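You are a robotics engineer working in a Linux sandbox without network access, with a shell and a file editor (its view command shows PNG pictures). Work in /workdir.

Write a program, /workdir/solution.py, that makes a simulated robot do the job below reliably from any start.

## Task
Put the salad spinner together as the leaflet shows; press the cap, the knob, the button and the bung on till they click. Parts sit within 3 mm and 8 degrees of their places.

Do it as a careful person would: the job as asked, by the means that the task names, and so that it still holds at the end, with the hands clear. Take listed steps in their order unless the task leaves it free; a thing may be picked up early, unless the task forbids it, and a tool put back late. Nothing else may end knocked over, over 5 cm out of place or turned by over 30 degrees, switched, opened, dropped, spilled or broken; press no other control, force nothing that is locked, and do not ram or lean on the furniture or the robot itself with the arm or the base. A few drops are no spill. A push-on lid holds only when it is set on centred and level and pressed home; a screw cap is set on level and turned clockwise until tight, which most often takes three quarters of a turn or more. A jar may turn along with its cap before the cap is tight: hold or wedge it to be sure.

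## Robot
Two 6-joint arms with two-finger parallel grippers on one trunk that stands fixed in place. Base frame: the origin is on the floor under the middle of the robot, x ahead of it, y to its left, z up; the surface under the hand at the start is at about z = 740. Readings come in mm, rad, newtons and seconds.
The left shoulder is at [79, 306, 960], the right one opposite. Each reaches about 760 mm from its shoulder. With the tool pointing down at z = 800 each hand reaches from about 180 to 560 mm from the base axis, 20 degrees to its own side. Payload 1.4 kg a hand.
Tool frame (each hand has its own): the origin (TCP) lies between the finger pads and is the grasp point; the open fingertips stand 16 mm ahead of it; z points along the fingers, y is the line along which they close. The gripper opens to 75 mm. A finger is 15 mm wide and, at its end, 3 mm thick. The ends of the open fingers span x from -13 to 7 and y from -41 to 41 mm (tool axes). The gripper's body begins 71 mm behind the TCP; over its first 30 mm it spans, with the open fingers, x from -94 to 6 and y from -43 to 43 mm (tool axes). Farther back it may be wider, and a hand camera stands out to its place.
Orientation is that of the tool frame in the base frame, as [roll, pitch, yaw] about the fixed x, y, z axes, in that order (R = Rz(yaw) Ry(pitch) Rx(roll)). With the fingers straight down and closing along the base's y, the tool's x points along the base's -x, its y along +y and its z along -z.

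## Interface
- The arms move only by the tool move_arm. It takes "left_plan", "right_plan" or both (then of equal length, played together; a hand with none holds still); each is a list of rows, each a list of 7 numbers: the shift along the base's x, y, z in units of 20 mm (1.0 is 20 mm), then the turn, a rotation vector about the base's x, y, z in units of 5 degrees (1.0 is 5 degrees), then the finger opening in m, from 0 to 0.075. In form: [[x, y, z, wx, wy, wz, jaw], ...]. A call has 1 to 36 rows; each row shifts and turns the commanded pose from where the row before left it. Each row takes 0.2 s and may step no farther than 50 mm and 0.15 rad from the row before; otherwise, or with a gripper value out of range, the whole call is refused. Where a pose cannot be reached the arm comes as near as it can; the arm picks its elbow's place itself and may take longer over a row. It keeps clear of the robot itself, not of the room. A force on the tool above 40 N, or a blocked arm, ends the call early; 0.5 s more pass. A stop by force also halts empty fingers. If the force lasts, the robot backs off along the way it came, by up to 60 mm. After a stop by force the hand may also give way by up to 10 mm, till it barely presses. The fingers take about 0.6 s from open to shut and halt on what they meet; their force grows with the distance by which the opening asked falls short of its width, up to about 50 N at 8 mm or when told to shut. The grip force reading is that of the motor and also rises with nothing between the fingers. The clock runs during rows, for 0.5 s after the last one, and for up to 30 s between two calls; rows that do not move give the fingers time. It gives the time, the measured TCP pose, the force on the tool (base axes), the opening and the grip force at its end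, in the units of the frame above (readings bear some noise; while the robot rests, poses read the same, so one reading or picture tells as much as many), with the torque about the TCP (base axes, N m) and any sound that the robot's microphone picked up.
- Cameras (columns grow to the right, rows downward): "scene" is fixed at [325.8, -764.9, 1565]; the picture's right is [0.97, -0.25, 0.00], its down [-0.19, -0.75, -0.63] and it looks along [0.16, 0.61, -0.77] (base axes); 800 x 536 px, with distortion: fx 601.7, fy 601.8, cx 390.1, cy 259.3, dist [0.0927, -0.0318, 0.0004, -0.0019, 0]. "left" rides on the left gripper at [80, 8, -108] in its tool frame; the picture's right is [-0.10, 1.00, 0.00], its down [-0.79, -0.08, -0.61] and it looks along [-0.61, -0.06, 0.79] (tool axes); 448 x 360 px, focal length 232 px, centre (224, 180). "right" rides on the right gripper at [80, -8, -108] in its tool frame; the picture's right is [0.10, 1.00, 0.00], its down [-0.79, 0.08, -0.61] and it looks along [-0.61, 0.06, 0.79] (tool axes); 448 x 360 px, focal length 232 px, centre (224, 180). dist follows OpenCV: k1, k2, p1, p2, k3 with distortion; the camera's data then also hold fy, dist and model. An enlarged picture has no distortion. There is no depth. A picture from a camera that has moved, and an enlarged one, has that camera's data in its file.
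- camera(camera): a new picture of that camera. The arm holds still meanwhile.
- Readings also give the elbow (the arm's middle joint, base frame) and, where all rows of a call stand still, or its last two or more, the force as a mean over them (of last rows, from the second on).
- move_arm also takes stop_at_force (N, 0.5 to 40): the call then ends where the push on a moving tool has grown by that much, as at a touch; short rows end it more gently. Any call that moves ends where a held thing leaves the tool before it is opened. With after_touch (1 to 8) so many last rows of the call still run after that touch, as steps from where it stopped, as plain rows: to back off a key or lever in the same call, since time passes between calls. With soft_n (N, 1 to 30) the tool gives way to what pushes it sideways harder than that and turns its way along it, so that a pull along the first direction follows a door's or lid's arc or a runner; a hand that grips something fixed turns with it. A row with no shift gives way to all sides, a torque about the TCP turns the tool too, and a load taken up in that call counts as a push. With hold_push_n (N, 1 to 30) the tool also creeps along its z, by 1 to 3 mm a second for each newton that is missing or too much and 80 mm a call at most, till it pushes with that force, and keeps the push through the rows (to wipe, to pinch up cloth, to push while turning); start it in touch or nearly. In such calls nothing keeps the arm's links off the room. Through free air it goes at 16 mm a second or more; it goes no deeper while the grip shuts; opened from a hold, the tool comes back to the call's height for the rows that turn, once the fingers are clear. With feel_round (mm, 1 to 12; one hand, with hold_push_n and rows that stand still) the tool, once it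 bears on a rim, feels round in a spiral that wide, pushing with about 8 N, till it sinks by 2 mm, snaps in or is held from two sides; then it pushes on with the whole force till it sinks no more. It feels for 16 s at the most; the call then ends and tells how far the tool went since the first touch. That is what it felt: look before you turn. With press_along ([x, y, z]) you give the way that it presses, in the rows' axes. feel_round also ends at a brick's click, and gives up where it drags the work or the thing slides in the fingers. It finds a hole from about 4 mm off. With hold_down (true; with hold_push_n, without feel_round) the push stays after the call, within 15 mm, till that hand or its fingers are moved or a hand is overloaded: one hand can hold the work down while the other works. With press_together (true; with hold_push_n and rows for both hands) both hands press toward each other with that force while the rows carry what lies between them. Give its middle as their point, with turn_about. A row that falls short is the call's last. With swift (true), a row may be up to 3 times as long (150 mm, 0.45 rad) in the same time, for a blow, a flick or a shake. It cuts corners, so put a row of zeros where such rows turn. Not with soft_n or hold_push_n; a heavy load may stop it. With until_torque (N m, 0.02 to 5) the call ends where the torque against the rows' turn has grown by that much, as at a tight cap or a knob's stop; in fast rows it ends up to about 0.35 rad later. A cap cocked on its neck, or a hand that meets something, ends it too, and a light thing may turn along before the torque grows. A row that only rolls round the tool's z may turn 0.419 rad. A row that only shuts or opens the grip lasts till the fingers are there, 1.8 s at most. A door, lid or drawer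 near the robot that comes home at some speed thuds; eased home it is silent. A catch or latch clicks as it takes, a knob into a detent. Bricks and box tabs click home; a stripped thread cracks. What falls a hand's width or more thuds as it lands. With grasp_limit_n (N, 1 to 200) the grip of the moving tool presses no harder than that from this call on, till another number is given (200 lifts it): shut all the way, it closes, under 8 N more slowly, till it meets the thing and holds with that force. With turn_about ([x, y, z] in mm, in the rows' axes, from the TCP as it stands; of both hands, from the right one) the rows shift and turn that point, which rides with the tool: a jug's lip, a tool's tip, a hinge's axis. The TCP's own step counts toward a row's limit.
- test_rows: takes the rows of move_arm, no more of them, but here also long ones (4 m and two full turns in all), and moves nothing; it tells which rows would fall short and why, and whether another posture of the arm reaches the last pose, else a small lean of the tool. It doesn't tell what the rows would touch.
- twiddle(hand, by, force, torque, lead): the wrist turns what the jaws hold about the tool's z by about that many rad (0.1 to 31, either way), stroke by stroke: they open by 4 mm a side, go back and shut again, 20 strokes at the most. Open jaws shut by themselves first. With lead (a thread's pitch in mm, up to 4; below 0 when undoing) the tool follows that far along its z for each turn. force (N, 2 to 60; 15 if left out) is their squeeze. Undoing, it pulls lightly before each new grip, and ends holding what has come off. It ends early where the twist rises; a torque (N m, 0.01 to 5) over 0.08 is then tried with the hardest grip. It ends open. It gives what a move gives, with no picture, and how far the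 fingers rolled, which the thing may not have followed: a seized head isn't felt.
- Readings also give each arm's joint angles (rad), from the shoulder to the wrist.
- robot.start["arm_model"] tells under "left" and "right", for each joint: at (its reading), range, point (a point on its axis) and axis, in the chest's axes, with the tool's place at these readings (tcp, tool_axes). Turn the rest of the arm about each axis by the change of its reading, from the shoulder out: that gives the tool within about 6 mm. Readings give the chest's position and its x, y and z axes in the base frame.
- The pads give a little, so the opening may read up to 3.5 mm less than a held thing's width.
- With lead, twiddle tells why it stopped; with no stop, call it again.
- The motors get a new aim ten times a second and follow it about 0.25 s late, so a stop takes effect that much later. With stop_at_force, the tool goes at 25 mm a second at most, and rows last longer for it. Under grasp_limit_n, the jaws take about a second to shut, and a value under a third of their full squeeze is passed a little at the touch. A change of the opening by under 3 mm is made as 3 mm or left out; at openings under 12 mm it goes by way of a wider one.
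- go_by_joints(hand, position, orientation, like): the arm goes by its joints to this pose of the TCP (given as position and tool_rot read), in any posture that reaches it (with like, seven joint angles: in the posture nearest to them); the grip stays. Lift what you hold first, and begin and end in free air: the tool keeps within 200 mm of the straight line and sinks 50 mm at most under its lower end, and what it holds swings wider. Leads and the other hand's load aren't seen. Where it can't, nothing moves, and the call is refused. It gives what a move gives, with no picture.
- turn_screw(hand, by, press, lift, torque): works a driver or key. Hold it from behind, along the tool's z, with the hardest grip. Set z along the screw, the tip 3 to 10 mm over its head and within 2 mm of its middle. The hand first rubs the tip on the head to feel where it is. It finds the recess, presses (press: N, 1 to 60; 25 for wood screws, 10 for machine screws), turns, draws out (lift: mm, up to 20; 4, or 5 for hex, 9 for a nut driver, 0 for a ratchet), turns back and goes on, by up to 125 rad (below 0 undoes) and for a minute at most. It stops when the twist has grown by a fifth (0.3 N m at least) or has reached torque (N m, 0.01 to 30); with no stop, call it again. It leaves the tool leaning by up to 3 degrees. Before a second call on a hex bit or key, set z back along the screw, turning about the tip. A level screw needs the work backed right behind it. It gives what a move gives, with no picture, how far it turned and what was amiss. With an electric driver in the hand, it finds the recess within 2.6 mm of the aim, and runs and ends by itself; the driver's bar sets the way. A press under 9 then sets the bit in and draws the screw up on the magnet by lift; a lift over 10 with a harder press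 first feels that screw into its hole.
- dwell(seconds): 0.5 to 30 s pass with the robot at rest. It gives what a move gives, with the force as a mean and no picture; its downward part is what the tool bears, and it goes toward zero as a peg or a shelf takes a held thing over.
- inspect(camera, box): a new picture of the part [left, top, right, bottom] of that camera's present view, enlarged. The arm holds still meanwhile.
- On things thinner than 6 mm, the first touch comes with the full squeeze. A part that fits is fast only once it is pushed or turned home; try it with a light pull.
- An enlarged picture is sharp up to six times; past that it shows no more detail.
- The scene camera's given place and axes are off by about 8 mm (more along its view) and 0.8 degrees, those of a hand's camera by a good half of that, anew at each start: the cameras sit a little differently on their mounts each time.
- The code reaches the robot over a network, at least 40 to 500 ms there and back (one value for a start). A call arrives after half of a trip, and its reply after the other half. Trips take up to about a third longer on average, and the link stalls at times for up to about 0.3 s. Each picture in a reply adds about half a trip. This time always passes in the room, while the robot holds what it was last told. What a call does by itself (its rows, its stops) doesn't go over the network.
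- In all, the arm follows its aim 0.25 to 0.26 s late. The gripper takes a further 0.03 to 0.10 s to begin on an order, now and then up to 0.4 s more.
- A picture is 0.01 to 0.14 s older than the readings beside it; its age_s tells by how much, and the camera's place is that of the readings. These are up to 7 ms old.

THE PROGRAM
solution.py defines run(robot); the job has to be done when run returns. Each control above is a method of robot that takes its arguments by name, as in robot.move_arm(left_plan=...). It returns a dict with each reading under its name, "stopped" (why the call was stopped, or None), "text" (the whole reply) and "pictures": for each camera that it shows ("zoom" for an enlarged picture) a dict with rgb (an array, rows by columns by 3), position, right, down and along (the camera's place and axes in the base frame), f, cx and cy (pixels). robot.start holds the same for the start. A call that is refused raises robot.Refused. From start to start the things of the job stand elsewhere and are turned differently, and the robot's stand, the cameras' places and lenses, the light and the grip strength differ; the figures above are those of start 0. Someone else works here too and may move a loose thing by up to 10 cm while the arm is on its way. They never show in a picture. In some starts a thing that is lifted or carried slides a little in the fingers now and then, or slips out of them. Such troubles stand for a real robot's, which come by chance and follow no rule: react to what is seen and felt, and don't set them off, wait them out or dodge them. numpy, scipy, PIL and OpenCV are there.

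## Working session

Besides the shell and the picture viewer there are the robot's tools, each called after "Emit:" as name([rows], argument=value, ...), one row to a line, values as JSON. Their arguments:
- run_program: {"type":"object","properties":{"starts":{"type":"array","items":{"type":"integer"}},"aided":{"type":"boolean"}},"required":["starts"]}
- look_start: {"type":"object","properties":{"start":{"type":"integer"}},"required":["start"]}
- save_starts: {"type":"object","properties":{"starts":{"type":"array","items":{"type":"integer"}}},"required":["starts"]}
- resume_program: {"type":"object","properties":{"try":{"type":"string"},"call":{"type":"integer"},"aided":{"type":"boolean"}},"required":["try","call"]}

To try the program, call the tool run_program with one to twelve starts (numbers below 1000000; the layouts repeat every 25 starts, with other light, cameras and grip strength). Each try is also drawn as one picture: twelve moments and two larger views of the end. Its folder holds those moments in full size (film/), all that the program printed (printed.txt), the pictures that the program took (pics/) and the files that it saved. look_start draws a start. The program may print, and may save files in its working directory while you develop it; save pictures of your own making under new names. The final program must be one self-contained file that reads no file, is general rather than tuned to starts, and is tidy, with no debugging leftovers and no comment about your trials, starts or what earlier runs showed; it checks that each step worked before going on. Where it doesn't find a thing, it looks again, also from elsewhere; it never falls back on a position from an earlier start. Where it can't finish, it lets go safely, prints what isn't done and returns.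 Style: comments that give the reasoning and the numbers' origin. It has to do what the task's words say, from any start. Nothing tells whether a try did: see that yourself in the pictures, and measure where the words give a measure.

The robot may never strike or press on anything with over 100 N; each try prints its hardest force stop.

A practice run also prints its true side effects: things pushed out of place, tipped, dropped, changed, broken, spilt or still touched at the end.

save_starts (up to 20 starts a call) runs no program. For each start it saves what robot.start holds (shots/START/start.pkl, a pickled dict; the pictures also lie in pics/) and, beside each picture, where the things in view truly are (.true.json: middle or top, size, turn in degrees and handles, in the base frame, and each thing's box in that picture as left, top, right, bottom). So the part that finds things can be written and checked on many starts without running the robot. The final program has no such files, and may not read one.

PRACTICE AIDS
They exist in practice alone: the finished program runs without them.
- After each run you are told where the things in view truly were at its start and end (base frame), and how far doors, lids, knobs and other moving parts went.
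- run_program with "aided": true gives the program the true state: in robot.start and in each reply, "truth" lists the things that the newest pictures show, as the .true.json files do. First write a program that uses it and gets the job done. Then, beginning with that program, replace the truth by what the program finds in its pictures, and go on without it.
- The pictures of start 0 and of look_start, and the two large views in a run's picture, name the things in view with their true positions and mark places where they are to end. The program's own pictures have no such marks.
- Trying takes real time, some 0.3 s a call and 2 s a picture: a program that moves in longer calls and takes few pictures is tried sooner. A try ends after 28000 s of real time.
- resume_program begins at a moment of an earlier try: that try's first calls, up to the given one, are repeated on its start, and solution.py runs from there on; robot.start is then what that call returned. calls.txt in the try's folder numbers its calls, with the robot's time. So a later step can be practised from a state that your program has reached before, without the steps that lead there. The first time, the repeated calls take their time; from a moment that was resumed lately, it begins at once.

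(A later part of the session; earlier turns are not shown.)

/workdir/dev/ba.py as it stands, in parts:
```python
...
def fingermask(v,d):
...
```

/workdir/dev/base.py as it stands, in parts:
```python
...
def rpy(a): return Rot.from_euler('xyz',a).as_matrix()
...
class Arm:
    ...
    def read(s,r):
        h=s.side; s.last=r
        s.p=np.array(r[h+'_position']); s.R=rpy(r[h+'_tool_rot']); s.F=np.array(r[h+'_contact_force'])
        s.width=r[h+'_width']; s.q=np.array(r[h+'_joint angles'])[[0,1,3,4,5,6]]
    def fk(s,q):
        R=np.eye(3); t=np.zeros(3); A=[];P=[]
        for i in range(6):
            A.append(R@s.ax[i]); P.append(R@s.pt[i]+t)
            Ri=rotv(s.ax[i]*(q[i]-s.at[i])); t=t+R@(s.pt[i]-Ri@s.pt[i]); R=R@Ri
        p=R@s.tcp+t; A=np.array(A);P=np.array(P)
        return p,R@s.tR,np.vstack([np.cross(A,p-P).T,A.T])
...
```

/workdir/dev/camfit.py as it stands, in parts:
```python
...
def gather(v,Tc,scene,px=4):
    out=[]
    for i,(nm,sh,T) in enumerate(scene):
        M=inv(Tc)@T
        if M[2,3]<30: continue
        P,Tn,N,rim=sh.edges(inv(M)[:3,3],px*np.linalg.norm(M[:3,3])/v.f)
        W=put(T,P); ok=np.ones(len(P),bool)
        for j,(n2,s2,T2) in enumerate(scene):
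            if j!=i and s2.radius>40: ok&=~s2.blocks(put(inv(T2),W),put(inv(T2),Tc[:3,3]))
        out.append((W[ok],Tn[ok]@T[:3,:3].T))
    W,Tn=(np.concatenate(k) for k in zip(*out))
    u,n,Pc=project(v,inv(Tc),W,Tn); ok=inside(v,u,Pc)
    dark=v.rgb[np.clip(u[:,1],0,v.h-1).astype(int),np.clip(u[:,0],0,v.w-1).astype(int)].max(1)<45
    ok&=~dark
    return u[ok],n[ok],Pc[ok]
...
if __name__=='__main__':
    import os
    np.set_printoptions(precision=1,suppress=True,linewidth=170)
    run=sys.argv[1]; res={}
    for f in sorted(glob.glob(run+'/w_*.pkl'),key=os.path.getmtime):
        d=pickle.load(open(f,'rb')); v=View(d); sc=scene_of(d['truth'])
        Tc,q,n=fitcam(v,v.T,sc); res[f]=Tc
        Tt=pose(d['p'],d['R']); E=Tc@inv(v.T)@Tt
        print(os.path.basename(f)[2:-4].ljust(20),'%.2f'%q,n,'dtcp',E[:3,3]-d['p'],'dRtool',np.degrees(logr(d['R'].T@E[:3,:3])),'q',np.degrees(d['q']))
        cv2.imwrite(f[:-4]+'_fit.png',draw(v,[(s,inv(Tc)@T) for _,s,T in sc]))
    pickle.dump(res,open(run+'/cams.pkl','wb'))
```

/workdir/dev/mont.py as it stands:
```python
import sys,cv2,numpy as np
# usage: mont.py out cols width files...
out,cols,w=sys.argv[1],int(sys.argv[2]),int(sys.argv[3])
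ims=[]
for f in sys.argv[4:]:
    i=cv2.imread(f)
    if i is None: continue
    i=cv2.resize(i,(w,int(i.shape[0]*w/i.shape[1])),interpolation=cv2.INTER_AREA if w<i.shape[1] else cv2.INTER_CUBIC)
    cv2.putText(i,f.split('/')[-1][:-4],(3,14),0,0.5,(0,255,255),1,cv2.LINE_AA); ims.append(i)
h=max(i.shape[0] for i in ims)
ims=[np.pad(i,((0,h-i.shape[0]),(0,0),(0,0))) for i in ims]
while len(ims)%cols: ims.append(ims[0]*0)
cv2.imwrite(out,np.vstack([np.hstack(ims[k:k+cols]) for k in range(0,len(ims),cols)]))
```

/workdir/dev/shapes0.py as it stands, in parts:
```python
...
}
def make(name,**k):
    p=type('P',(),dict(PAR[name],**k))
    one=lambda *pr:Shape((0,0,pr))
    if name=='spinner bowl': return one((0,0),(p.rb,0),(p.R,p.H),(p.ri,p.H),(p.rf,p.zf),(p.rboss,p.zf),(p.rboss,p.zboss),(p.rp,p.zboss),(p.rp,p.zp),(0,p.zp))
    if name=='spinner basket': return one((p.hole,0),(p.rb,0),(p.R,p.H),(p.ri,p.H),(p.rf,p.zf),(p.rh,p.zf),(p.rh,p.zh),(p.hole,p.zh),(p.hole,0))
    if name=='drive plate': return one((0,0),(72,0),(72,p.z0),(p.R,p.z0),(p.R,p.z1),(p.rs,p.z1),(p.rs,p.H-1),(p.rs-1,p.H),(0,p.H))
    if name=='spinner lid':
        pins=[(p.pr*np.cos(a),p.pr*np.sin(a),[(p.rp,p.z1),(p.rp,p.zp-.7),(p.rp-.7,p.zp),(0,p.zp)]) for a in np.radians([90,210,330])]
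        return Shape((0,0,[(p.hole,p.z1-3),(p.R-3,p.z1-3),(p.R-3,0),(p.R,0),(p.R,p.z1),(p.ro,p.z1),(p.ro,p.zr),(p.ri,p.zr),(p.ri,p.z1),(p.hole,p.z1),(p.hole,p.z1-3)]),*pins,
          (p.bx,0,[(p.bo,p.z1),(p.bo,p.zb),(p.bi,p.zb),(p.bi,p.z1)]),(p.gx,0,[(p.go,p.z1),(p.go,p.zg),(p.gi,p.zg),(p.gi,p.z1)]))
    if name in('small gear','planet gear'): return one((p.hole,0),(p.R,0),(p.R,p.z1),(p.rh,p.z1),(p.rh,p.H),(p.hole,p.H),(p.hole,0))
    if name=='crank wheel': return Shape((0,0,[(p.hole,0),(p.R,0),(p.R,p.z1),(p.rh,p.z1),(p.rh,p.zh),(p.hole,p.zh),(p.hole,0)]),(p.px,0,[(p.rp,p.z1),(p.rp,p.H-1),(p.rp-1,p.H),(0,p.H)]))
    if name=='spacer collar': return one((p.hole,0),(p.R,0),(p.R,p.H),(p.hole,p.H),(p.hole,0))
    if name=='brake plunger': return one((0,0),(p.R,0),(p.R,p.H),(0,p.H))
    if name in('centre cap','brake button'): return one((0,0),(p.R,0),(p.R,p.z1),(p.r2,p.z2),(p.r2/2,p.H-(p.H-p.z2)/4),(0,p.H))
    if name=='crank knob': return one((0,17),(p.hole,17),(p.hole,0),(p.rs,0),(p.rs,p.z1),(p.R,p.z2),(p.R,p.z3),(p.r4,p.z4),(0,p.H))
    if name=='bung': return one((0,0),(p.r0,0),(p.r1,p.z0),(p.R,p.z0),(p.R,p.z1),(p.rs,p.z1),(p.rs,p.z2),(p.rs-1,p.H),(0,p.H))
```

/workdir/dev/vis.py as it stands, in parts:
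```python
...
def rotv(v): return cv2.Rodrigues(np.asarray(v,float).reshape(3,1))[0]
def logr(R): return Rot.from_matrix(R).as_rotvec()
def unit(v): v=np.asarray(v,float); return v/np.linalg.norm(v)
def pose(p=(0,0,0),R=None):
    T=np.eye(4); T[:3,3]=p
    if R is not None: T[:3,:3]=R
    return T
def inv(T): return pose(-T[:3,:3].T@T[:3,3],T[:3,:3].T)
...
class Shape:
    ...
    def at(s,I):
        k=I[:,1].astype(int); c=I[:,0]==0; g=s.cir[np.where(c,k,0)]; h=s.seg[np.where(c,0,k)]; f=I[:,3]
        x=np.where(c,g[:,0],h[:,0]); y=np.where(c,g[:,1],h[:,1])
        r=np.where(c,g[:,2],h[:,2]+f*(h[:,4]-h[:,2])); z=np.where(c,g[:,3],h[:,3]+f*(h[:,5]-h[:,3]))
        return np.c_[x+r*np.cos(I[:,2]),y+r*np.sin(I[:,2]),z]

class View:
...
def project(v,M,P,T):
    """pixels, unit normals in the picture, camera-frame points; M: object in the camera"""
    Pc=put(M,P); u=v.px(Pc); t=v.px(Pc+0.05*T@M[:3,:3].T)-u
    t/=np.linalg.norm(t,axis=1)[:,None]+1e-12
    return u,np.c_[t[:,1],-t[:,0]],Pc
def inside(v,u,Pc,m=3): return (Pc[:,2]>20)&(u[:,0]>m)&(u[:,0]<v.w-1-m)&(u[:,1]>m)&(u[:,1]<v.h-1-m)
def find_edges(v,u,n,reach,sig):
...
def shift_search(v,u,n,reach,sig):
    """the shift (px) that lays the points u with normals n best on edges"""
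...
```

```bash
cd /workdir && python3 - <<'EOF'
import re
s=open('dev/shapes0.py').read()
a=s.index('PAR={'); b=s.index('def make')
s=s[:a]+'''PAR={
'spinner bowl':dict(rb=71,R=90,H=100,ri=87,rf=68.5,zf=5,rboss=18.8,zboss=7,rp=3.5,zp=22),
'spinner basket':dict(rb=62,R=78,H=78,ri=75.8,rf=60.5,zf=4,rh=9,zh=20,hole=4.3),
'drive plate':dict(R=79,z0=5.3,z1=8.3,rs=6,H=74),
'spinner lid':dict(R=95,z1=11,ro=53,ri=48,zr=22,hole=6.4,pr=25.5,rp=3,zp=27,bx=-73,bo=11,bi=6.3,zb=25,gx=73,go=14.5,gi=11,zg=18),
'small gear':dict(R=10,z1=10,rh=9,H=19,hole=6.4),
'planet gear':dict(R=14.5,z1=10,rh=7,H=19,hole=3.4),
'crank wheel':dict(R=47,z1=25,rh=12,zh=33,hole=6.6,px=33,rp=3.6,H=41),
'spacer collar':dict(R=11,H=9,hole=6.5),
'brake plunger':dict(R=6,H=23),
'centre cap':dict(R=12,z1=12,r2=7,z2=14.2,H=15),
'crank knob':dict(rs=8,z1=17,R=11.5,z2=29,z3=42,r4=7,z4=47.5,H=49,hole=4.5),
'brake button':dict(R=15,z1=20,r2=9,z2=22,H=23),
'bung':dict(r0=9,r1=11,z0=6,R=14.5,z1=9,rs=6.3,z2=22,H=23),
}
'''+s[b:]
open('dev/shapes0.py','w').write(s)
s=open('dev/camfit.py').read()
s=s.replace("    dark=v.rgb[np.clip(u[:,1],0,v.h-1).astype(int),np.clip(u[:,0],0,v.w-1).astype(int)].max(1)<45\n","    dark=v.mask[np.clip(u[:,1],0,v.h-1).astype(int),np.clip(u[:,0],0,v.w-1).astype(int)]\n")
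s=s.replace("v=View(d); sc=","v=View(d); v.mask=ba.fingermask(v,d); sc=").replace("    import os\n","    import os,ba\n").replace("res[f]=Tc","res[f]=(Tc,q,H)").replace("Tc,q,n=fitcam","Tc,q,n,H=fitcam").replace(",len(u)\n",",len(u),H\n")
s=s.replace("        cv2.imwrite(f[:-4]","        if 0: cv2.imwrite(f[:-4]")
open('dev/camfit.py','w').write(s)
EOF
(python3 dev/camfit.py runs/007_start26 > tmp/c26.txt & python3 dev/camfit.py runs/007_start5 > tmp/c5.txt; python3 dev/camfit.py runs/007_start30 > tmp/c30.txt; wait); head -24 tmp/c26.txt; awk '{print $2}' tmp/c26.txt | sort -n | head -8 | xargs
cd runs; python3 ../dev/mont.py /workdir/tmp/m.png 3 660 007_start26/fz_left{75,40,10}.png 007_start5/fz_right{75,40,10}.png
```

```text
004left              0.74 543 dtcp [ 2.4  3.1 -8.4] dRtool [ 1.6  2.9 -0.9] q [ 12.   -5.3 128.7  20.3  63.2 -31.5]
005left              0.79 220 dtcp [ 2.   0.7 -0.8] dRtool [ 2.7  0.8 -4.3] q [ 14.4  22.3  99.5  58.   90.4 -58.4]
006left              0.84 471 dtcp [ 0.1  2.  -1.6] dRtool [-2.7  2.2  1.2] q [ 6.2 29.6 80.4 67.6 92.5 45.1]
007left              0.79 751 dtcp [ 3.7 13.2 -7.5] dRtool [-3.5  1.4  3.2] q [ 43.9  24.4  84.2  55.4 114.7  54.8]
008left              0.79 744 dtcp [ 3.4 12.6 -8. ] dRtool [-3.5  1.4  3.3] q [ 43.6  24.2  84.9  55.  114.7  54.8]
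009left              0.80 747 dtcp [ 5.  14.5 -7.4] dRtool [-3.6  1.4  3. ] q [ 43.9  24.6  84.2  54.9 114.7  54.8]
010left              0.78 749 dtcp [ 4.9 14.5 -7.8] dRtool [-3.6  1.4  3. ] q [ 44.   24.6  83.3  55.5 114.7  55. ]
011left              0.78 750 dtcp [ 4.8 14.4 -7.3] dRtool [-3.6  1.4  3.1] q [ 44.   24.6  83.9  55.4 114.7  55. ]
012left              0.78 748 dtcp [ 3.3 12.6 -7.4] dRtool [-3.5  1.4  3.3] q [ 43.6  25.1  83.3  55.4 114.7  54.9]
013left              0.79 746 dtcp [ 4.7 14.3 -8. ] dRtool [-3.7  1.4  3.1] q [ 43.9  25.   84.   55.3 114.7  55. ]
014left              0.89 265 dtcp [-1.3  6.2 -3.4] dRtool [-3.1  1.7  2.2] q [ 10.1  46.8  60.4  60.2 109.7  56.9]
015left              0.75 661 dtcp [ 0.7 -4.7 -2.6] dRtool [2.6 2.2 0.2] q [-11.6  45.1  44.3  78.7  81.  -38.6]
016left              0.87 320 dtcp [4.3 1.3 0.1] dRtool [2.  2.4 1.2] q [ 15.   27.3  82.8  75.6  93.6 -35.2]
017left              0.76 789 dtcp [ 3.4 11.  -7.3] dRtool [-2.   3.4  2. ] q [36.  40.6 68.  52.3 98.2 21.9]
018left              0.75 781 dtcp [ 3.2 10.9 -8.3] dRtool [-2.   3.5  2. ] q [35.6 40.4 68.8 51.8 98.2 21.8]
019left              0.75 790 dtcp [ 4.3 12.7 -7.5] dRtool [-2.   3.5  1.8] q [35.8 40.5 68.3 51.7 98.2 21.9]
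020left              0.76 804 dtcp [ 4.5 12.7 -7.8] dRtool [-2.1  3.5  1.8] q [35.8 40.6 67.5 51.9 98.2 21.9]
021left              0.75 791 dtcp [ 4.5 12.7 -7.4] dRtool [-2.   3.4  1.8] q [35.8 40.6 68.2 51.8 98.2 21.9]
022left              0.74 797 dtcp [ 3.6 11.7 -7.4] dRtool [-2.   3.5  1.9] q [35.7 41.2 67.3 51.7 98.2 21.8]
023left              0.74 780 dtcp [ 4.4 13.4 -8.8] dRtool [-2.1  3.6  1.8] q [36.  41.1 68.2 51.8 98.2 21.9]
024left              0.73 414 dtcp [ 1.2  4.5 -2.6] dRtool [-2.2  3.3  1.3] q [12.  19.7 98.4 50.9 95.7 24.8]
025left              0.76 415 dtcp [3.6 4.5 0.1] dRtool [-3.2  2.2  0.9] q [11.9 23.6 90.  67.7 89.1 42.9]
026left              0.49 607 dtcp [ 6.7  8.5 -3.8] dRtool [-5.1 -0.8  2.7] q [ 58.5  53.1  52.3  77.5 129.7  94.9]
027left              0.82 642 dtcp [ 0.6  0.2 -3.2] dRtool [1.2 3.  0.5] q [  0.2   1.4 116.6  45.5  84.5 -18.5]
0.49 0.62 0.64 0.64 0.64 0.65 0.65 0.65
```

View /workdir/tmp/m.png

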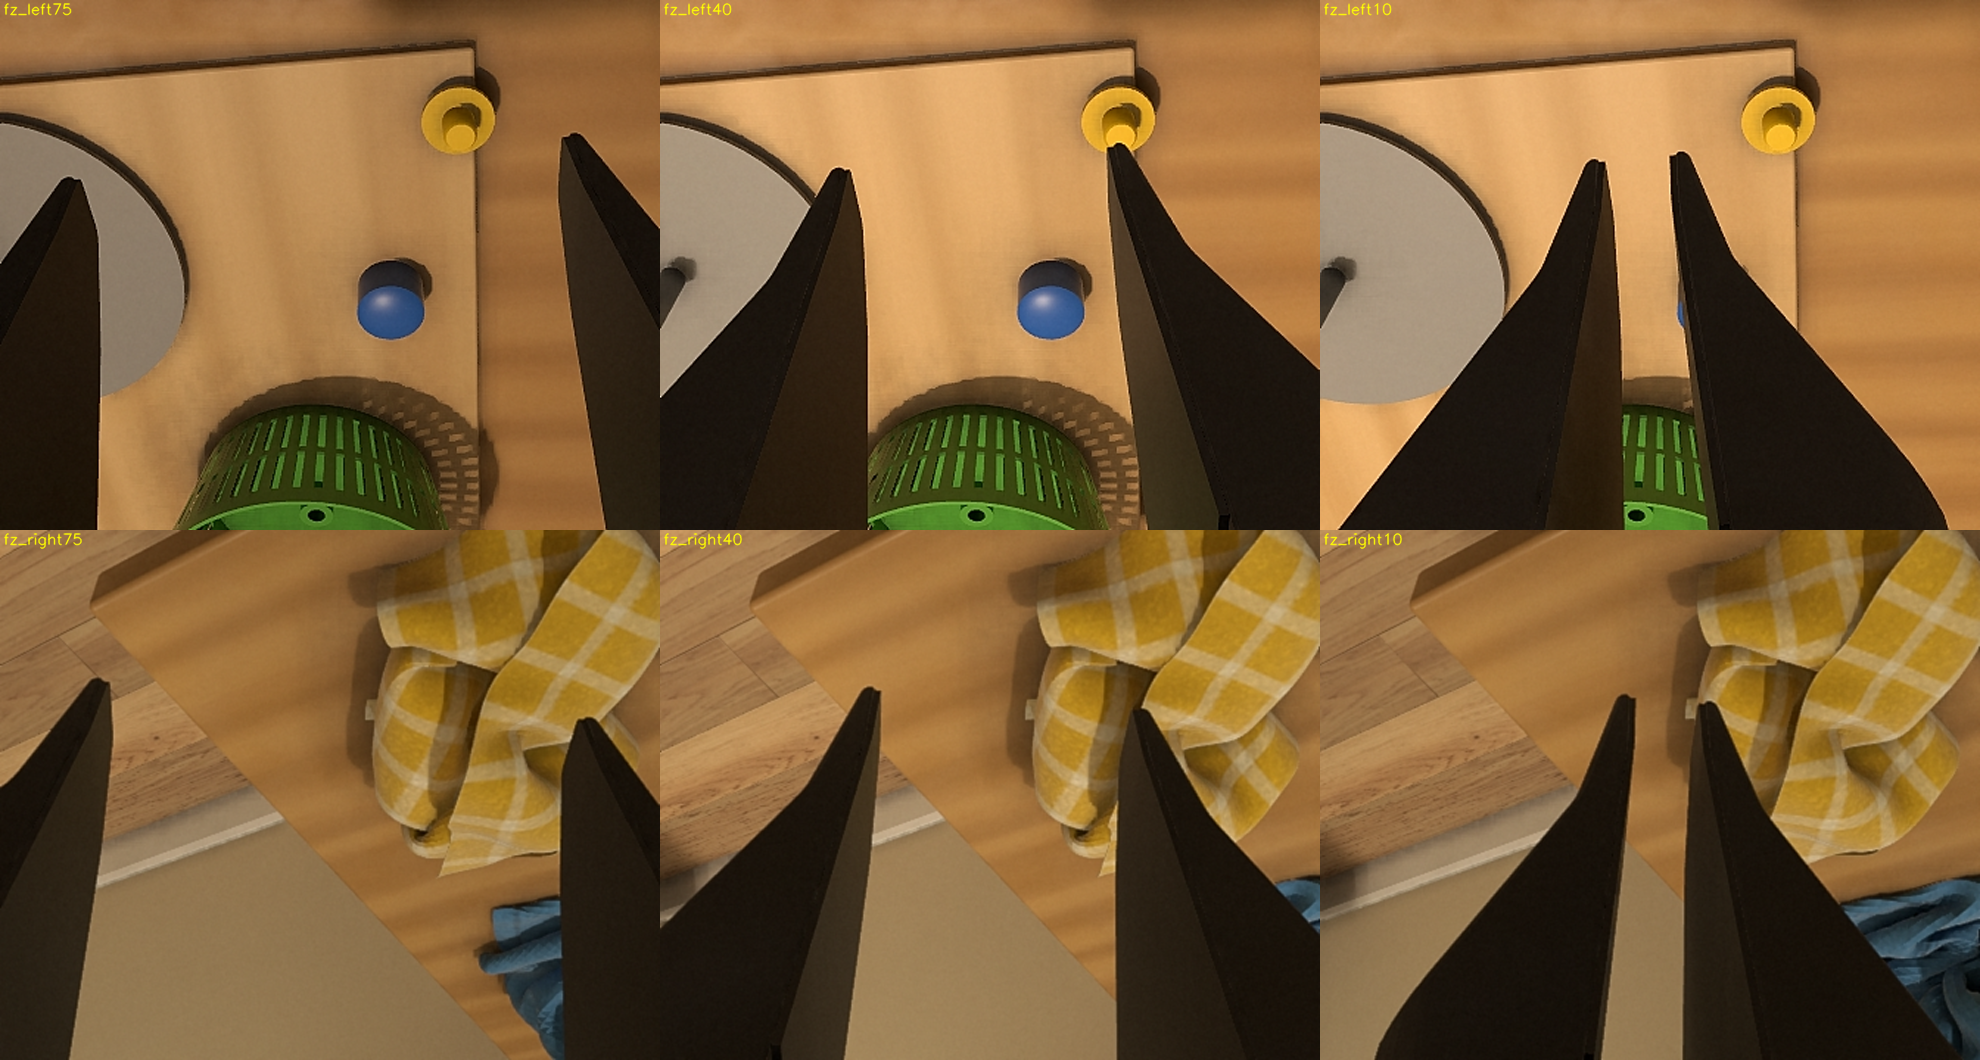

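```bash
cd /workdir && cat > dev/errfit.py <<'EOF'
import sys,glob,pickle,os; sys.path.insert(0,'/workdir/dev')
from vis import *
from base import Arm
np.set_printoptions(precision=2,suppress=True,linewidth=190)
def grav(a,q):
    # torque about each joint from rough masses
    R=np.eye(3); t=np.zeros(3); A=[];P=[];M=[]
    com=[(a.pt[1],0),((a.pt[1]+a.pt[2])/2,1.4),((a.pt[2]+a.pt[3])/2,1.0),(a.pt[3]*.5+a.pt[5]*.5,.45),(a.pt[5],.4),(a.tcp*.3+a.pt[5]*.7,.6)]
    for i in range(6):
        A.append(R@a.ax[i]); P.append(R@a.pt[i]+t)
        Ri=rotv(a.ax[i]*(q[i]-a.at[i])); t=t+R@(a.pt[i]-Ri@a.pt[i]); R=R@Ri; M.append(R@com[i][0]+t)
    return np.array([sum(np.cross(M[k]-P[i],[0,0,-9.81e-3*com[k][1]])@A[i] for k in range(i,6)) for i in range(6)])
def load(run,s,side):
    cams=pickle.load(open(run+'/cams.pkl','rb')); a=Arm(None,side,pickle.load(open(f'shots/{s}/start.pkl','rb'))); out=[]; last=a.at; sg=np.zeros(6)
    for f in sorted(cams):
        if side not in f: continue
        d=pickle.load(open(f,'rb')); Tc,qq,H=cams[f]; v=View(d); q=d['q']
        sg=np.where(np.abs(q-last)>0.0025,np.sign(q-last),sg); last=q
        if qq<0.6: continue
        p,R,J=a.fk(q); E=Tc@inv(v.T)@pose(d['p'],d['R'])
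        e=np.r_[E[:3,3]-d['p'],logr(E[:3,:3]@d['R'].T)]
        out.append(dict(q=q,J=J,e=e,R=d['R'],p=d['p'],g=grav(a,q),sg=sg.copy(),fk=np.r_[d['p']-p,np.degrees(logr(d['R']@R.T))],F=d['F'],lag=d['cp']-d['p']))
    return out
def fit(D,feat,show=False,sp=0.5,sr=0.1):
    A=[];b=[];W=np.array([1/sp]*3+[57.3/sr]*3)
    for d in D:
        cols=[];pr=[]
        for j in range(6):
            for f,s in feat(d,j): cols.append(d['J'][:,j]*f/57.3); pr.append(s)
        cam=d['R']@[80,0,-108]
        for k in range(3): cols.append(np.r_[d['R'][:,k],0,0,0]); pr.append(3)
        for k in range(3): cols.append(np.r_[np.cross(d['R'][:,k],-cam),d['R'][:,k]]/57.3); pr.append(.4)
        for k in range(3): cols.append(np.eye(6)[k]); pr.append(1)
        A.append(np.array(cols).T*W[:,None]); b.append(d['e']*W)
    A=np.vstack(A); b=np.concatenate(b); pr=np.array(pr)
    x=np.linalg.solve(A.T@A+np.diag(1/pr**2),A.T@b); r=(b-A@x).reshape(-1,6)/W*[1,1,1,57.3,57.3,57.3]
    if show: print(x[:-9].reshape(6,-1).T,x[-9:])
    return r.std(0)
if __name__=='__main__':
  for run,s in(('runs/007_start26',26),('runs/007_start5',5),('runs/007_start30',30)):
    for side in('left','right'):
        D=load(run,s,side); q0=np.array([0,.5,1.5,.8,1.57,0])
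        print(run,side,len(D),'fk vs reading',np.array([d['fk'] for d in D]).std(0))
        for nm,ft in dict(off=lambda d,j:[(1,5)],lin=lambda d,j:[(1,5),(d['q'][j]-q0[j],5)],
            ling=lambda d,j:[(1,5),(d['q'][j]-q0[j],5),(d['g'][j],1)],
            linb=lambda d,j:[(1,5),(d['q'][j]-q0[j],5),(d['sg'][j],.3)],
            quad=lambda d,j:[(1,5),(d['q'][j]-q0[j],5),((d['q'][j]-q0[j])**2,2),(d['sg'][j],.3)],
            all=lambda d,j:[(1,5),(d['q'][j]-q0[j],5),((d['q'][j]-q0[j])**2,2),(d['g'][j],1),(d['sg'][j],.3)]).items():
            if s==26 or nm=='all': print(nm,fit(D,ft,nm=='all'))
EOF
python3 dev/errfit.py
```

```text
runs/007_start26 left 51 fk vs reading [0.21 0.24 0.29 0.06 0.07 0.05]
off [0.99 1.21 1.37 0.29 0.27 0.76]
lin [0.94 0.94 1.24 0.26 0.23 0.7 ]
ling [0.86 0.94 1.07 0.26 0.24 0.7 ]
linb [0.93 0.77 1.21 0.25 0.22 0.69]
quad [0.86 1.02 1.11 0.26 0.23 0.64]
[[-0.37  1.86 -3.86  3.61 -0.25 -1.51]
 [-0.67  0.73 -0.32 -0.95  3.11 -0.42]
 [ 0.82 -1.05 -0.17  0.5   0.52  0.34]
 [ 0.   -0.13  0.74 -0.42  5.13  0.18]
 [-0.1  -0.    0.04  0.01  0.04 -0.22]] [-1.13  0.57 -2.22 -0.31 -0.24 -0.07 12.28 -2.39 -3.22]
all [0.81 1.04 0.99 0.25 0.24 0.63]
runs/007_start26 right 52 fk vs reading [0.26 0.3  0.36 0.06 0.07 0.05]
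off [0.51 0.89 0.67 0.11 0.1  0.15]
lin [0.5  0.87 0.53 0.11 0.11 0.13]
ling [0.51 0.87 0.53 0.11 0.11 0.13]
linb [0.46 0.66 0.49 0.12 0.1  0.09]
quad [0.47 0.66 0.5  0.12 0.09 0.09]
[[-0.37  1.35 -2.17 -1.76 -1.35  2.33]
 [ 0.09  1.32 -0.45 -0.81  0.72  0.04]
 [-0.06 -1.25  0.51 -0.4  -0.07 -0.02]
 [ 0.   -0.2   0.4  -0.61  1.74 -0.02]
 [-0.07  0.    0.03 -0.   -0.1  -0.1 ]] [ 4.16  4.44 -3.68  0.13 -0.13 -0.15 -9.19 -3.87 -2.38]
all [0.43 0.65 0.51 0.12 0.09 0.09]
runs/007_start5 left 52 fk vs reading [0.21 0.29 0.3  0.04 0.06 0.06]
[[-0.14  2.25 -2.34 -0.64 -0.46 -0.66]
 [ 0.18  2.48  0.24  0.23  0.25 -0.02]
 [-0.2  -1.    0.02  0.04  0.02 -0.04]
 [ 0.   -0.27  0.51  0.25  1.02  0.05]
 [-0.09 -0.03  0.02  0.   -0.17 -0.03]] [-5.86  0.67  2.1  -0.1  -0.3  -0.02 -2.24 -0.24 -0.33]
all [0.57 0.82 0.48 0.15 0.13 0.11]
runs/007_start5 right 43 fk vs reading [0.24 0.23 0.3  0.05 0.06 0.06]
[[-0.07 -3.    0.19 -1.38  0.44 -0.15]
 [ 0.16 -1.99 -0.46 -0.74  0.39  0.02]
 [ 0.19 -1.06  1.18 -0.94 -0.62  0.  ]
 [ 0.    0.27  0.07 -0.44  0.22  0.01]
 [-0.08 -0.05  0.01 -0.01 -0.17 -0.1 ]] [ 0.46 -2.29 -3.67 -0.05  0.32  0.09 -5.64  2.41 -0.95]
all [0.41 0.69 0.57 0.17 0.14 0.09]
runs/007_start30 left 48 fk vs reading [0.23 0.27 0.32 0.04 0.06 0.05]
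[[-0.06  4.58 -3.77 -0.13 -0.49 -0.67]
 [ 0.38  4.46  0.24  0.1  -0.33 -0.02]
 [-0.56 -1.69  0.16 -0.17  0.67 -0.1 ]
 [ 0.   -0.54  0.76 -0.02  0.37  0.08]
 [-0.1  -0.03  0.02 -0.03 -0.13 -0.03]] [ 4.29 -0.65 -7.46 -0.14  0.12  0.01 -0.76  0.3  -1.52]
all [0.82 0.72 0.8  0.17 0.17 0.16]
runs/007_start30 right 45 fk vs reading [0.21 0.23 0.29 0.04 0.06 0.06]
[[-0.07 -3.23 -0.53 -1.12  0.43 -0.32]
 [ 0.35 -1.93 -0.19 -0.58  0.57  0.01]
 [-0.2  -0.64  1.01 -0.95 -0.62 -0.02]
 [ 0.    0.3   0.12 -0.32  0.17  0.01]
 [-0.08 -0.02  0.01 -0.01 -0.21 -0.08]] [-2.03  0.93  4.55  0.39 -0.03 -0.03 -4.18  1.25 -1.42]
all [0.45 0.77 0.75 0.16 0.15 0.1 ]
```

```bash
cd /workdir && cat > dev/errfit2.py <<'EOF'
from errfit import *
def fit2(D,feat,base=20,show=False,sp=0.5,sr=0.1,brot=0):
    A=[];b=[];W=np.array([1/sp]*3+[57.3/sr]*3)
    for d in D:
        cols=[];pr=[]
        for j in range(6):
            for f,s in feat(d,j): cols.append(d['J'][:,j]*f/57.3); pr.append(s)
        cam=d['R']@[80,0,-108]
        for k in range(3): cols.append(np.r_[d['R'][:,k],0,0,0]); pr.append(3)
        for k in range(3): cols.append(np.r_[np.cross(d['R'][:,k],-cam),d['R'][:,k]]/57.3); pr.append(.4)
        for k in range(3): cols.append(np.eye(6)[k]); pr.append(base)
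        A.append(np.array(cols).T*W[:,None]); b.append(d['e']*W)
    A=np.vstack(A); b=np.concatenate(b); pr=np.array(pr); w=np.ones(len(b))
    for it in range(6):
        x=np.linalg.solve(A.T@(A*w[:,None])+np.diag(1/pr**2),A.T@(w*b)); r=(b-A@x); w=np.repeat(1/(1+(np.linalg.norm(r.reshape(-1,6),axis=1)/6)**4),6)
    r=r.reshape(-1,6)/W*[1,1,1,57.3,57.3,57.3]; ok=w[::6]>.3
    if show: print(x[:-9].reshape(6,-1).T,x[-9:])
    return r[ok].std(0),(~ok).sum()
q0=np.array([0,.5,1.5,.8,1.57,0])
M=dict(off=lambda d,j:[(1,5)],offg=lambda d,j:[(1,5),(d['g'][j],1)],offb=lambda d,j:[(1,5),(d['sg'][j],.3)],offgb=lambda d,j:[(1,5),(d['g'][j],1),(d['sg'][j],.3)],
  linb=lambda d,j:[(1,5),(d['q'][j]-q0[j],5),(d['sg'][j],.3)],all=lambda d,j:[(1,5),(d['q'][j]-q0[j],5),(d['g'][j],1),(d['sg'][j],.3)])
for run,s in(('runs/007_start26',26),('runs/007_start5',5),('runs/007_start30',30)):
    for side in('left','right'):
        D=load(run,s,side); print(run,side)
        for nm,ft in M.items():
            if nm in('off','offgb','all'): print(nm,*fit2(D,ft,show=nm=='offgb'))
EOF
python3 dev/errfit2.py
```

```text
runs/007_start26 left
off [0.61 0.95 1.05 0.21 0.22 0.16] 12
[[-0.1  -0.66 -0.65  4.13 -0.2  -1.19]
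 [ 0.    0.09  0.12  0.49 -0.79  0.01]
 [-0.1   0.01  0.03  0.01  0.03 -0.13]] [-1.47  0.32 -3.61 -0.33 -0.75 -0.05 16.87 -1.22 -8.29]
offgb [0.48 0.59 0.73 0.17 0.2  0.14] 7
all [0.59 0.56 0.69 0.14 0.15 0.11] 7
runs/007_start26 right
off [0.51 0.9  0.64 0.11 0.1  0.15] 0
[[-0.33 -0.73 -0.73 -1.96 -1.37  2.34]
 [ 0.    0.05  0.06  0.22  0.24 -0.04]
 [-0.07 -0.01  0.03  0.02 -0.09 -0.08]] [  3.98   4.36  -3.65   0.16  -0.17  -0.15 -10.16  -4.33  -2.74]
offgb [0.45 0.66 0.52 0.12 0.1  0.09] 0
all [0.44 0.64 0.5  0.12 0.09 0.09] 0
runs/007_start5 left
off [0.58 0.94 0.66 0.24 0.12 0.15] 0
[[-0.15 -0.5  -0.86 -0.69 -0.46 -0.72]
 [ 0.    0.04  0.22  0.14  0.49  0.  ]
 [-0.08 -0.03  0.02  0.01 -0.16 -0.04]] [-6.26  0.66  1.06 -0.1  -0.3  -0.02 -2.64 -0.32 -0.94]
offgb [0.56 0.84 0.6  0.15 0.13 0.12] 0
all [0.56 0.86 0.55 0.15 0.13 0.11] 0
runs/007_start5 right
off [0.36 0.85 0.71 0.19 0.12 0.15] 2
[[-0.04 -0.33 -2.55 -1.82  0.42 -0.2 ]
 [ 0.    0.03  0.56  0.06  0.4  -0.01]
 [-0.07 -0.04  0.01  0.   -0.12 -0.07]] [ 0.48 -2.43 -2.83 -0.09  0.25  0.1  -7.83  2.33  1.82]
offgb [0.33 0.65 0.45 0.14 0.1  0.11] 2
all [0.34 0.64 0.42 0.14 0.1  0.09] 2
runs/007_start30 left
off [0.72 0.97 0.9  0.23 0.16 0.19] 1
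[[-0.01 -0.71 -0.14 -0.34 -0.48 -0.72]
 [ 0.    0.06  0.04  0.1   0.67  0.01]
 [-0.1  -0.01  0.03 -0.03 -0.11 -0.02]] [ 3.89 -0.73 -9.52 -0.19  0.2   0.03 -0.67  0.48 -3.3 ]
offgb [0.69 0.83 0.84 0.18 0.16 0.18] 1
all [0.54 0.78 0.86 0.18 0.13 0.14] 3
runs/007_start30 right
off [0.36 0.91 0.64 0.21 0.12 0.16] 2
[[-0.02 -0.51 -1.61 -1.73  0.42 -0.35]
 [ 0.    0.04  0.33  0.36 -0.12 -0.01]
 [-0.06 -0.02  0.02  0.01 -0.16 -0.07]] [-1.89  0.68  5.11  0.34 -0.12 -0.02 -5.49  1.36  1.33]
offgb [0.37 0.72 0.53 0.15 0.11 0.11] 2
all [0.41 0.69 0.5  0.15 0.11 0.11] 2
```

```bash
cd /workdir && cat > dev/fingerfit.py <<'EOF'
import sys,glob,pickle,os; sys.path.insert(0,'/workdir/dev')
from vis import *
from base import rpy
np.set_printoptions(precision=2,suppress=True,linewidth=170)
P0=dict(t0=3.,t1=8.,z1=-8.7,t2=22.,z2=-40.,t3=26.,xb=-9.,xc=-70.,y0=0.,yb=0.,yc=0.,zb=16.,xa=6.)
def wire(p,w):
    L=[]
    for s in(1,-1):
        V=lambda x,y,z:np.array([x,s*(w/2+y),z])
        a=[V(6,p['t0'],16),V(6,p['t1'],p['z1']),V(6,p['t2'],p['z2']),V(6,p['t3'],-56)]
        b=[V(p['xa'],p['y0'],16),V(p['xb'],p['yb'],p['zb']),V(p['xc'],p['yc'],-55)]
        for A,B,n in((a[0],a[1],20),(a[1],a[2],24),(a[2],a[3],8),(b[0],b[1],8),(b[1],b[2],40),(b[0],a[0],2)):
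            f=(np.arange(n)+1)[:,None]/(n+1); L.append(np.c_[A+f*(B-A),np.ones((n,1))*unit(B-A)])
    L=np.vstack(L); return L[:,:3],L[:,3:]
inst=[]
for run in('007_start26','007_start5','007_start30'):
    for side in('left','right'):
        vs=[]
        for f in [f'runs/{run}/fz_{side}{w}.pkl' for w in(75,40)]+sorted(glob.glob(f'runs/{run}/f_*{side}.pkl'))[:2]:
            d=pickle.load(open(f,'rb')); v=View(d); v.wd=d['width']; vs.append(v)
        inst.append([vs,inv(v.T)@pose(d['p'],d['R'])])
for s in range(40):
    st=pickle.load(open(f'shots/{s}/start.pkl','rb'))
    for side in('left','right'):
        v=View(st['pictures'][side]); v.wd=st[side+'_width']; inst.append([[v],inv(v.T)@pose(st[side+'_position'],rpy(st[side+'_tool_rot']))])
M0=[i[1].copy() for i in inst]; print(inv(M0[0]),inv(M0[1]),inv(M0[8]))
p=dict(P0); keys=list(p); N=6*len(inst)+len(keys)
for it in inst:
    v=it[0][-1]; u,n,Pc=project(v,it[1],*wire(p,v.wd)); ok=inside(v,u,Pc); d,sc=shift_search(v,u[ok],n[ok],16,1.5)
    it[1]=pose([d[0]*130/v.f,d[1]*130/v.f,0])@it[1]
for reach in(4,4,4,3,3,2,2,1,1,1,1):
    H=np.zeros((N,N)); b=np.zeros(N); res=[]
    for i,(vs,M) in enumerate(inst):
        for v in vs:
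            P,T=wire(p,v.wd); u,n,Pc=project(v,M,P,T); ok=inside(v,u,Pc); r=int(max(2,reach*v.f/200))
            d,w=find_edges(v,u,n,r,1.); w=w*ok/(1+(d/(r/2))**2)*(1 if len(vs)>1 else .3); res+=list(d[w>.5])
            g=np.c_[n,-(n*Pc[:,:2]).sum(1)/Pc[:,2]]*v.f/Pc[:,2:]; go=g@M[:3,:3]
            J=np.c_[g,np.cross(Pc,g),np.array([((wire(dict(p,**{k:p[k]+.01}),v.wd)[0]-P)*go).sum(1)/.01 for k in keys]).T]
            idx=list(range(6*i,6*i+6))+list(range(6*len(inst),N)); H[np.ix_(idx,idx)]+=J.T@(J*w[:,None])*4; b[idx]+=4*J.T@(w*d)
        E=M0[i]@inv(M); pr=np.array([1/9]*3+[1/.005**2]*3); H[6*i:6*i+6,6*i:6*i+6]+=np.diag(pr); b[6*i:6*i+6]+=pr*np.r_[E[:3,3],logr(E[:3,:3])]
    H[6*len(inst):,6*len(inst):]+=np.eye(len(keys))*.5
    x=np.linalg.solve(H,b)
    for i,itm in enumerate(inst): itm[1]=pose(x[6*i:6*i+3],rotv(x[6*i+3:6*i+6]))@itm[1]
    for k,dx in zip(keys,x[6*len(inst):]): p[k]+=dx
print({k:round(float(v),2) for k,v in p.items()},np.std(res))
E=np.array([np.r_[inv(i[1])[:3,3]-inv(m)[:3,3],np.degrees(logr((inv(i[1])@m)[:3,:3]))] for i,m in zip(inst,M0)]); print(E[:6],E.mean(0),E.std(0),np.abs(E).max(0))
ims=[]
for k,j in((0,0),(3,1),(0,2),(3,3)):
    v=inst[k][0][j]; im=cv2.resize(v.rgb,None,fx=2,fy=2,interpolation=cv2.INTER_CUBIC)[...,::-1].copy(); im=(255*(im/255)**.6).astype(np.uint8)
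    for q in (project(v,inst[k][1],*wire(p,v.wd))[0]+.5)*2-.5: cv2.circle(im,(int(q[0]*16),int(q[1]*16)),18,(255,0,255),-1,cv2.LINE_AA,4)
    ims.append(im)
cv2.imwrite('tmp/m.png',np.vstack([np.hstack(ims[:2]),np.hstack(ims[2:])]))
EOF
python3 dev/fingerfit.py
```

```text
[[  -0.1    -0.79   -0.61   80.13]
 [   1.     -0.08   -0.06    7.41]
 [  -0.     -0.61    0.79 -107.83]
 [   0.      0.      0.      1.  ]] [[   0.1    -0.79   -0.61   81.33]
 [   1.      0.08    0.06   -7.94]
 [  -0.     -0.61    0.79 -107.58]
 [   0.      0.      0.      1.  ]] [[  -0.1    -0.79   -0.61   80.02]
 [   1.     -0.08   -0.06    7.85]
 [  -0.     -0.61    0.79 -107.89]
 [   0.      0.      0.      1.  ]]
{'t0': 2.51, 't1': 7.62, 'z1': -11.78, 't2': 21.94, 'z2': -45.54, 't3': 25.75, 'xb': -7.13, 'xc': -66.25, 'y0': 0.13, 'yb': -0.35, 'yc': 2.76, 'zb': 13.23, 'xa': 4.71} 0.39126047726786645
[[-0.96  1.54  0.93  0.08 -0.77  0.01]
 [ 3.93  5.04 -1.87  0.12 -0.69  0.27]
 [-4.9   1.45  3.03  0.1  -0.59  0.06]
 [ 2.32 -2.08 -2.91 -0.1  -0.22  0.18]
 [ 4.71 -0.02 -5.95  0.1  -0.06  0.14]
 [-2.12 -2.66 -1.17 -1.25  0.36 -1.26]] [ 0.62  0.28 -0.85 -0.06  0.04  0.03] [3.52 3.06 3.15 0.42 0.29 0.24] [9.03 6.33 8.11 1.48 0.92 1.26]
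```

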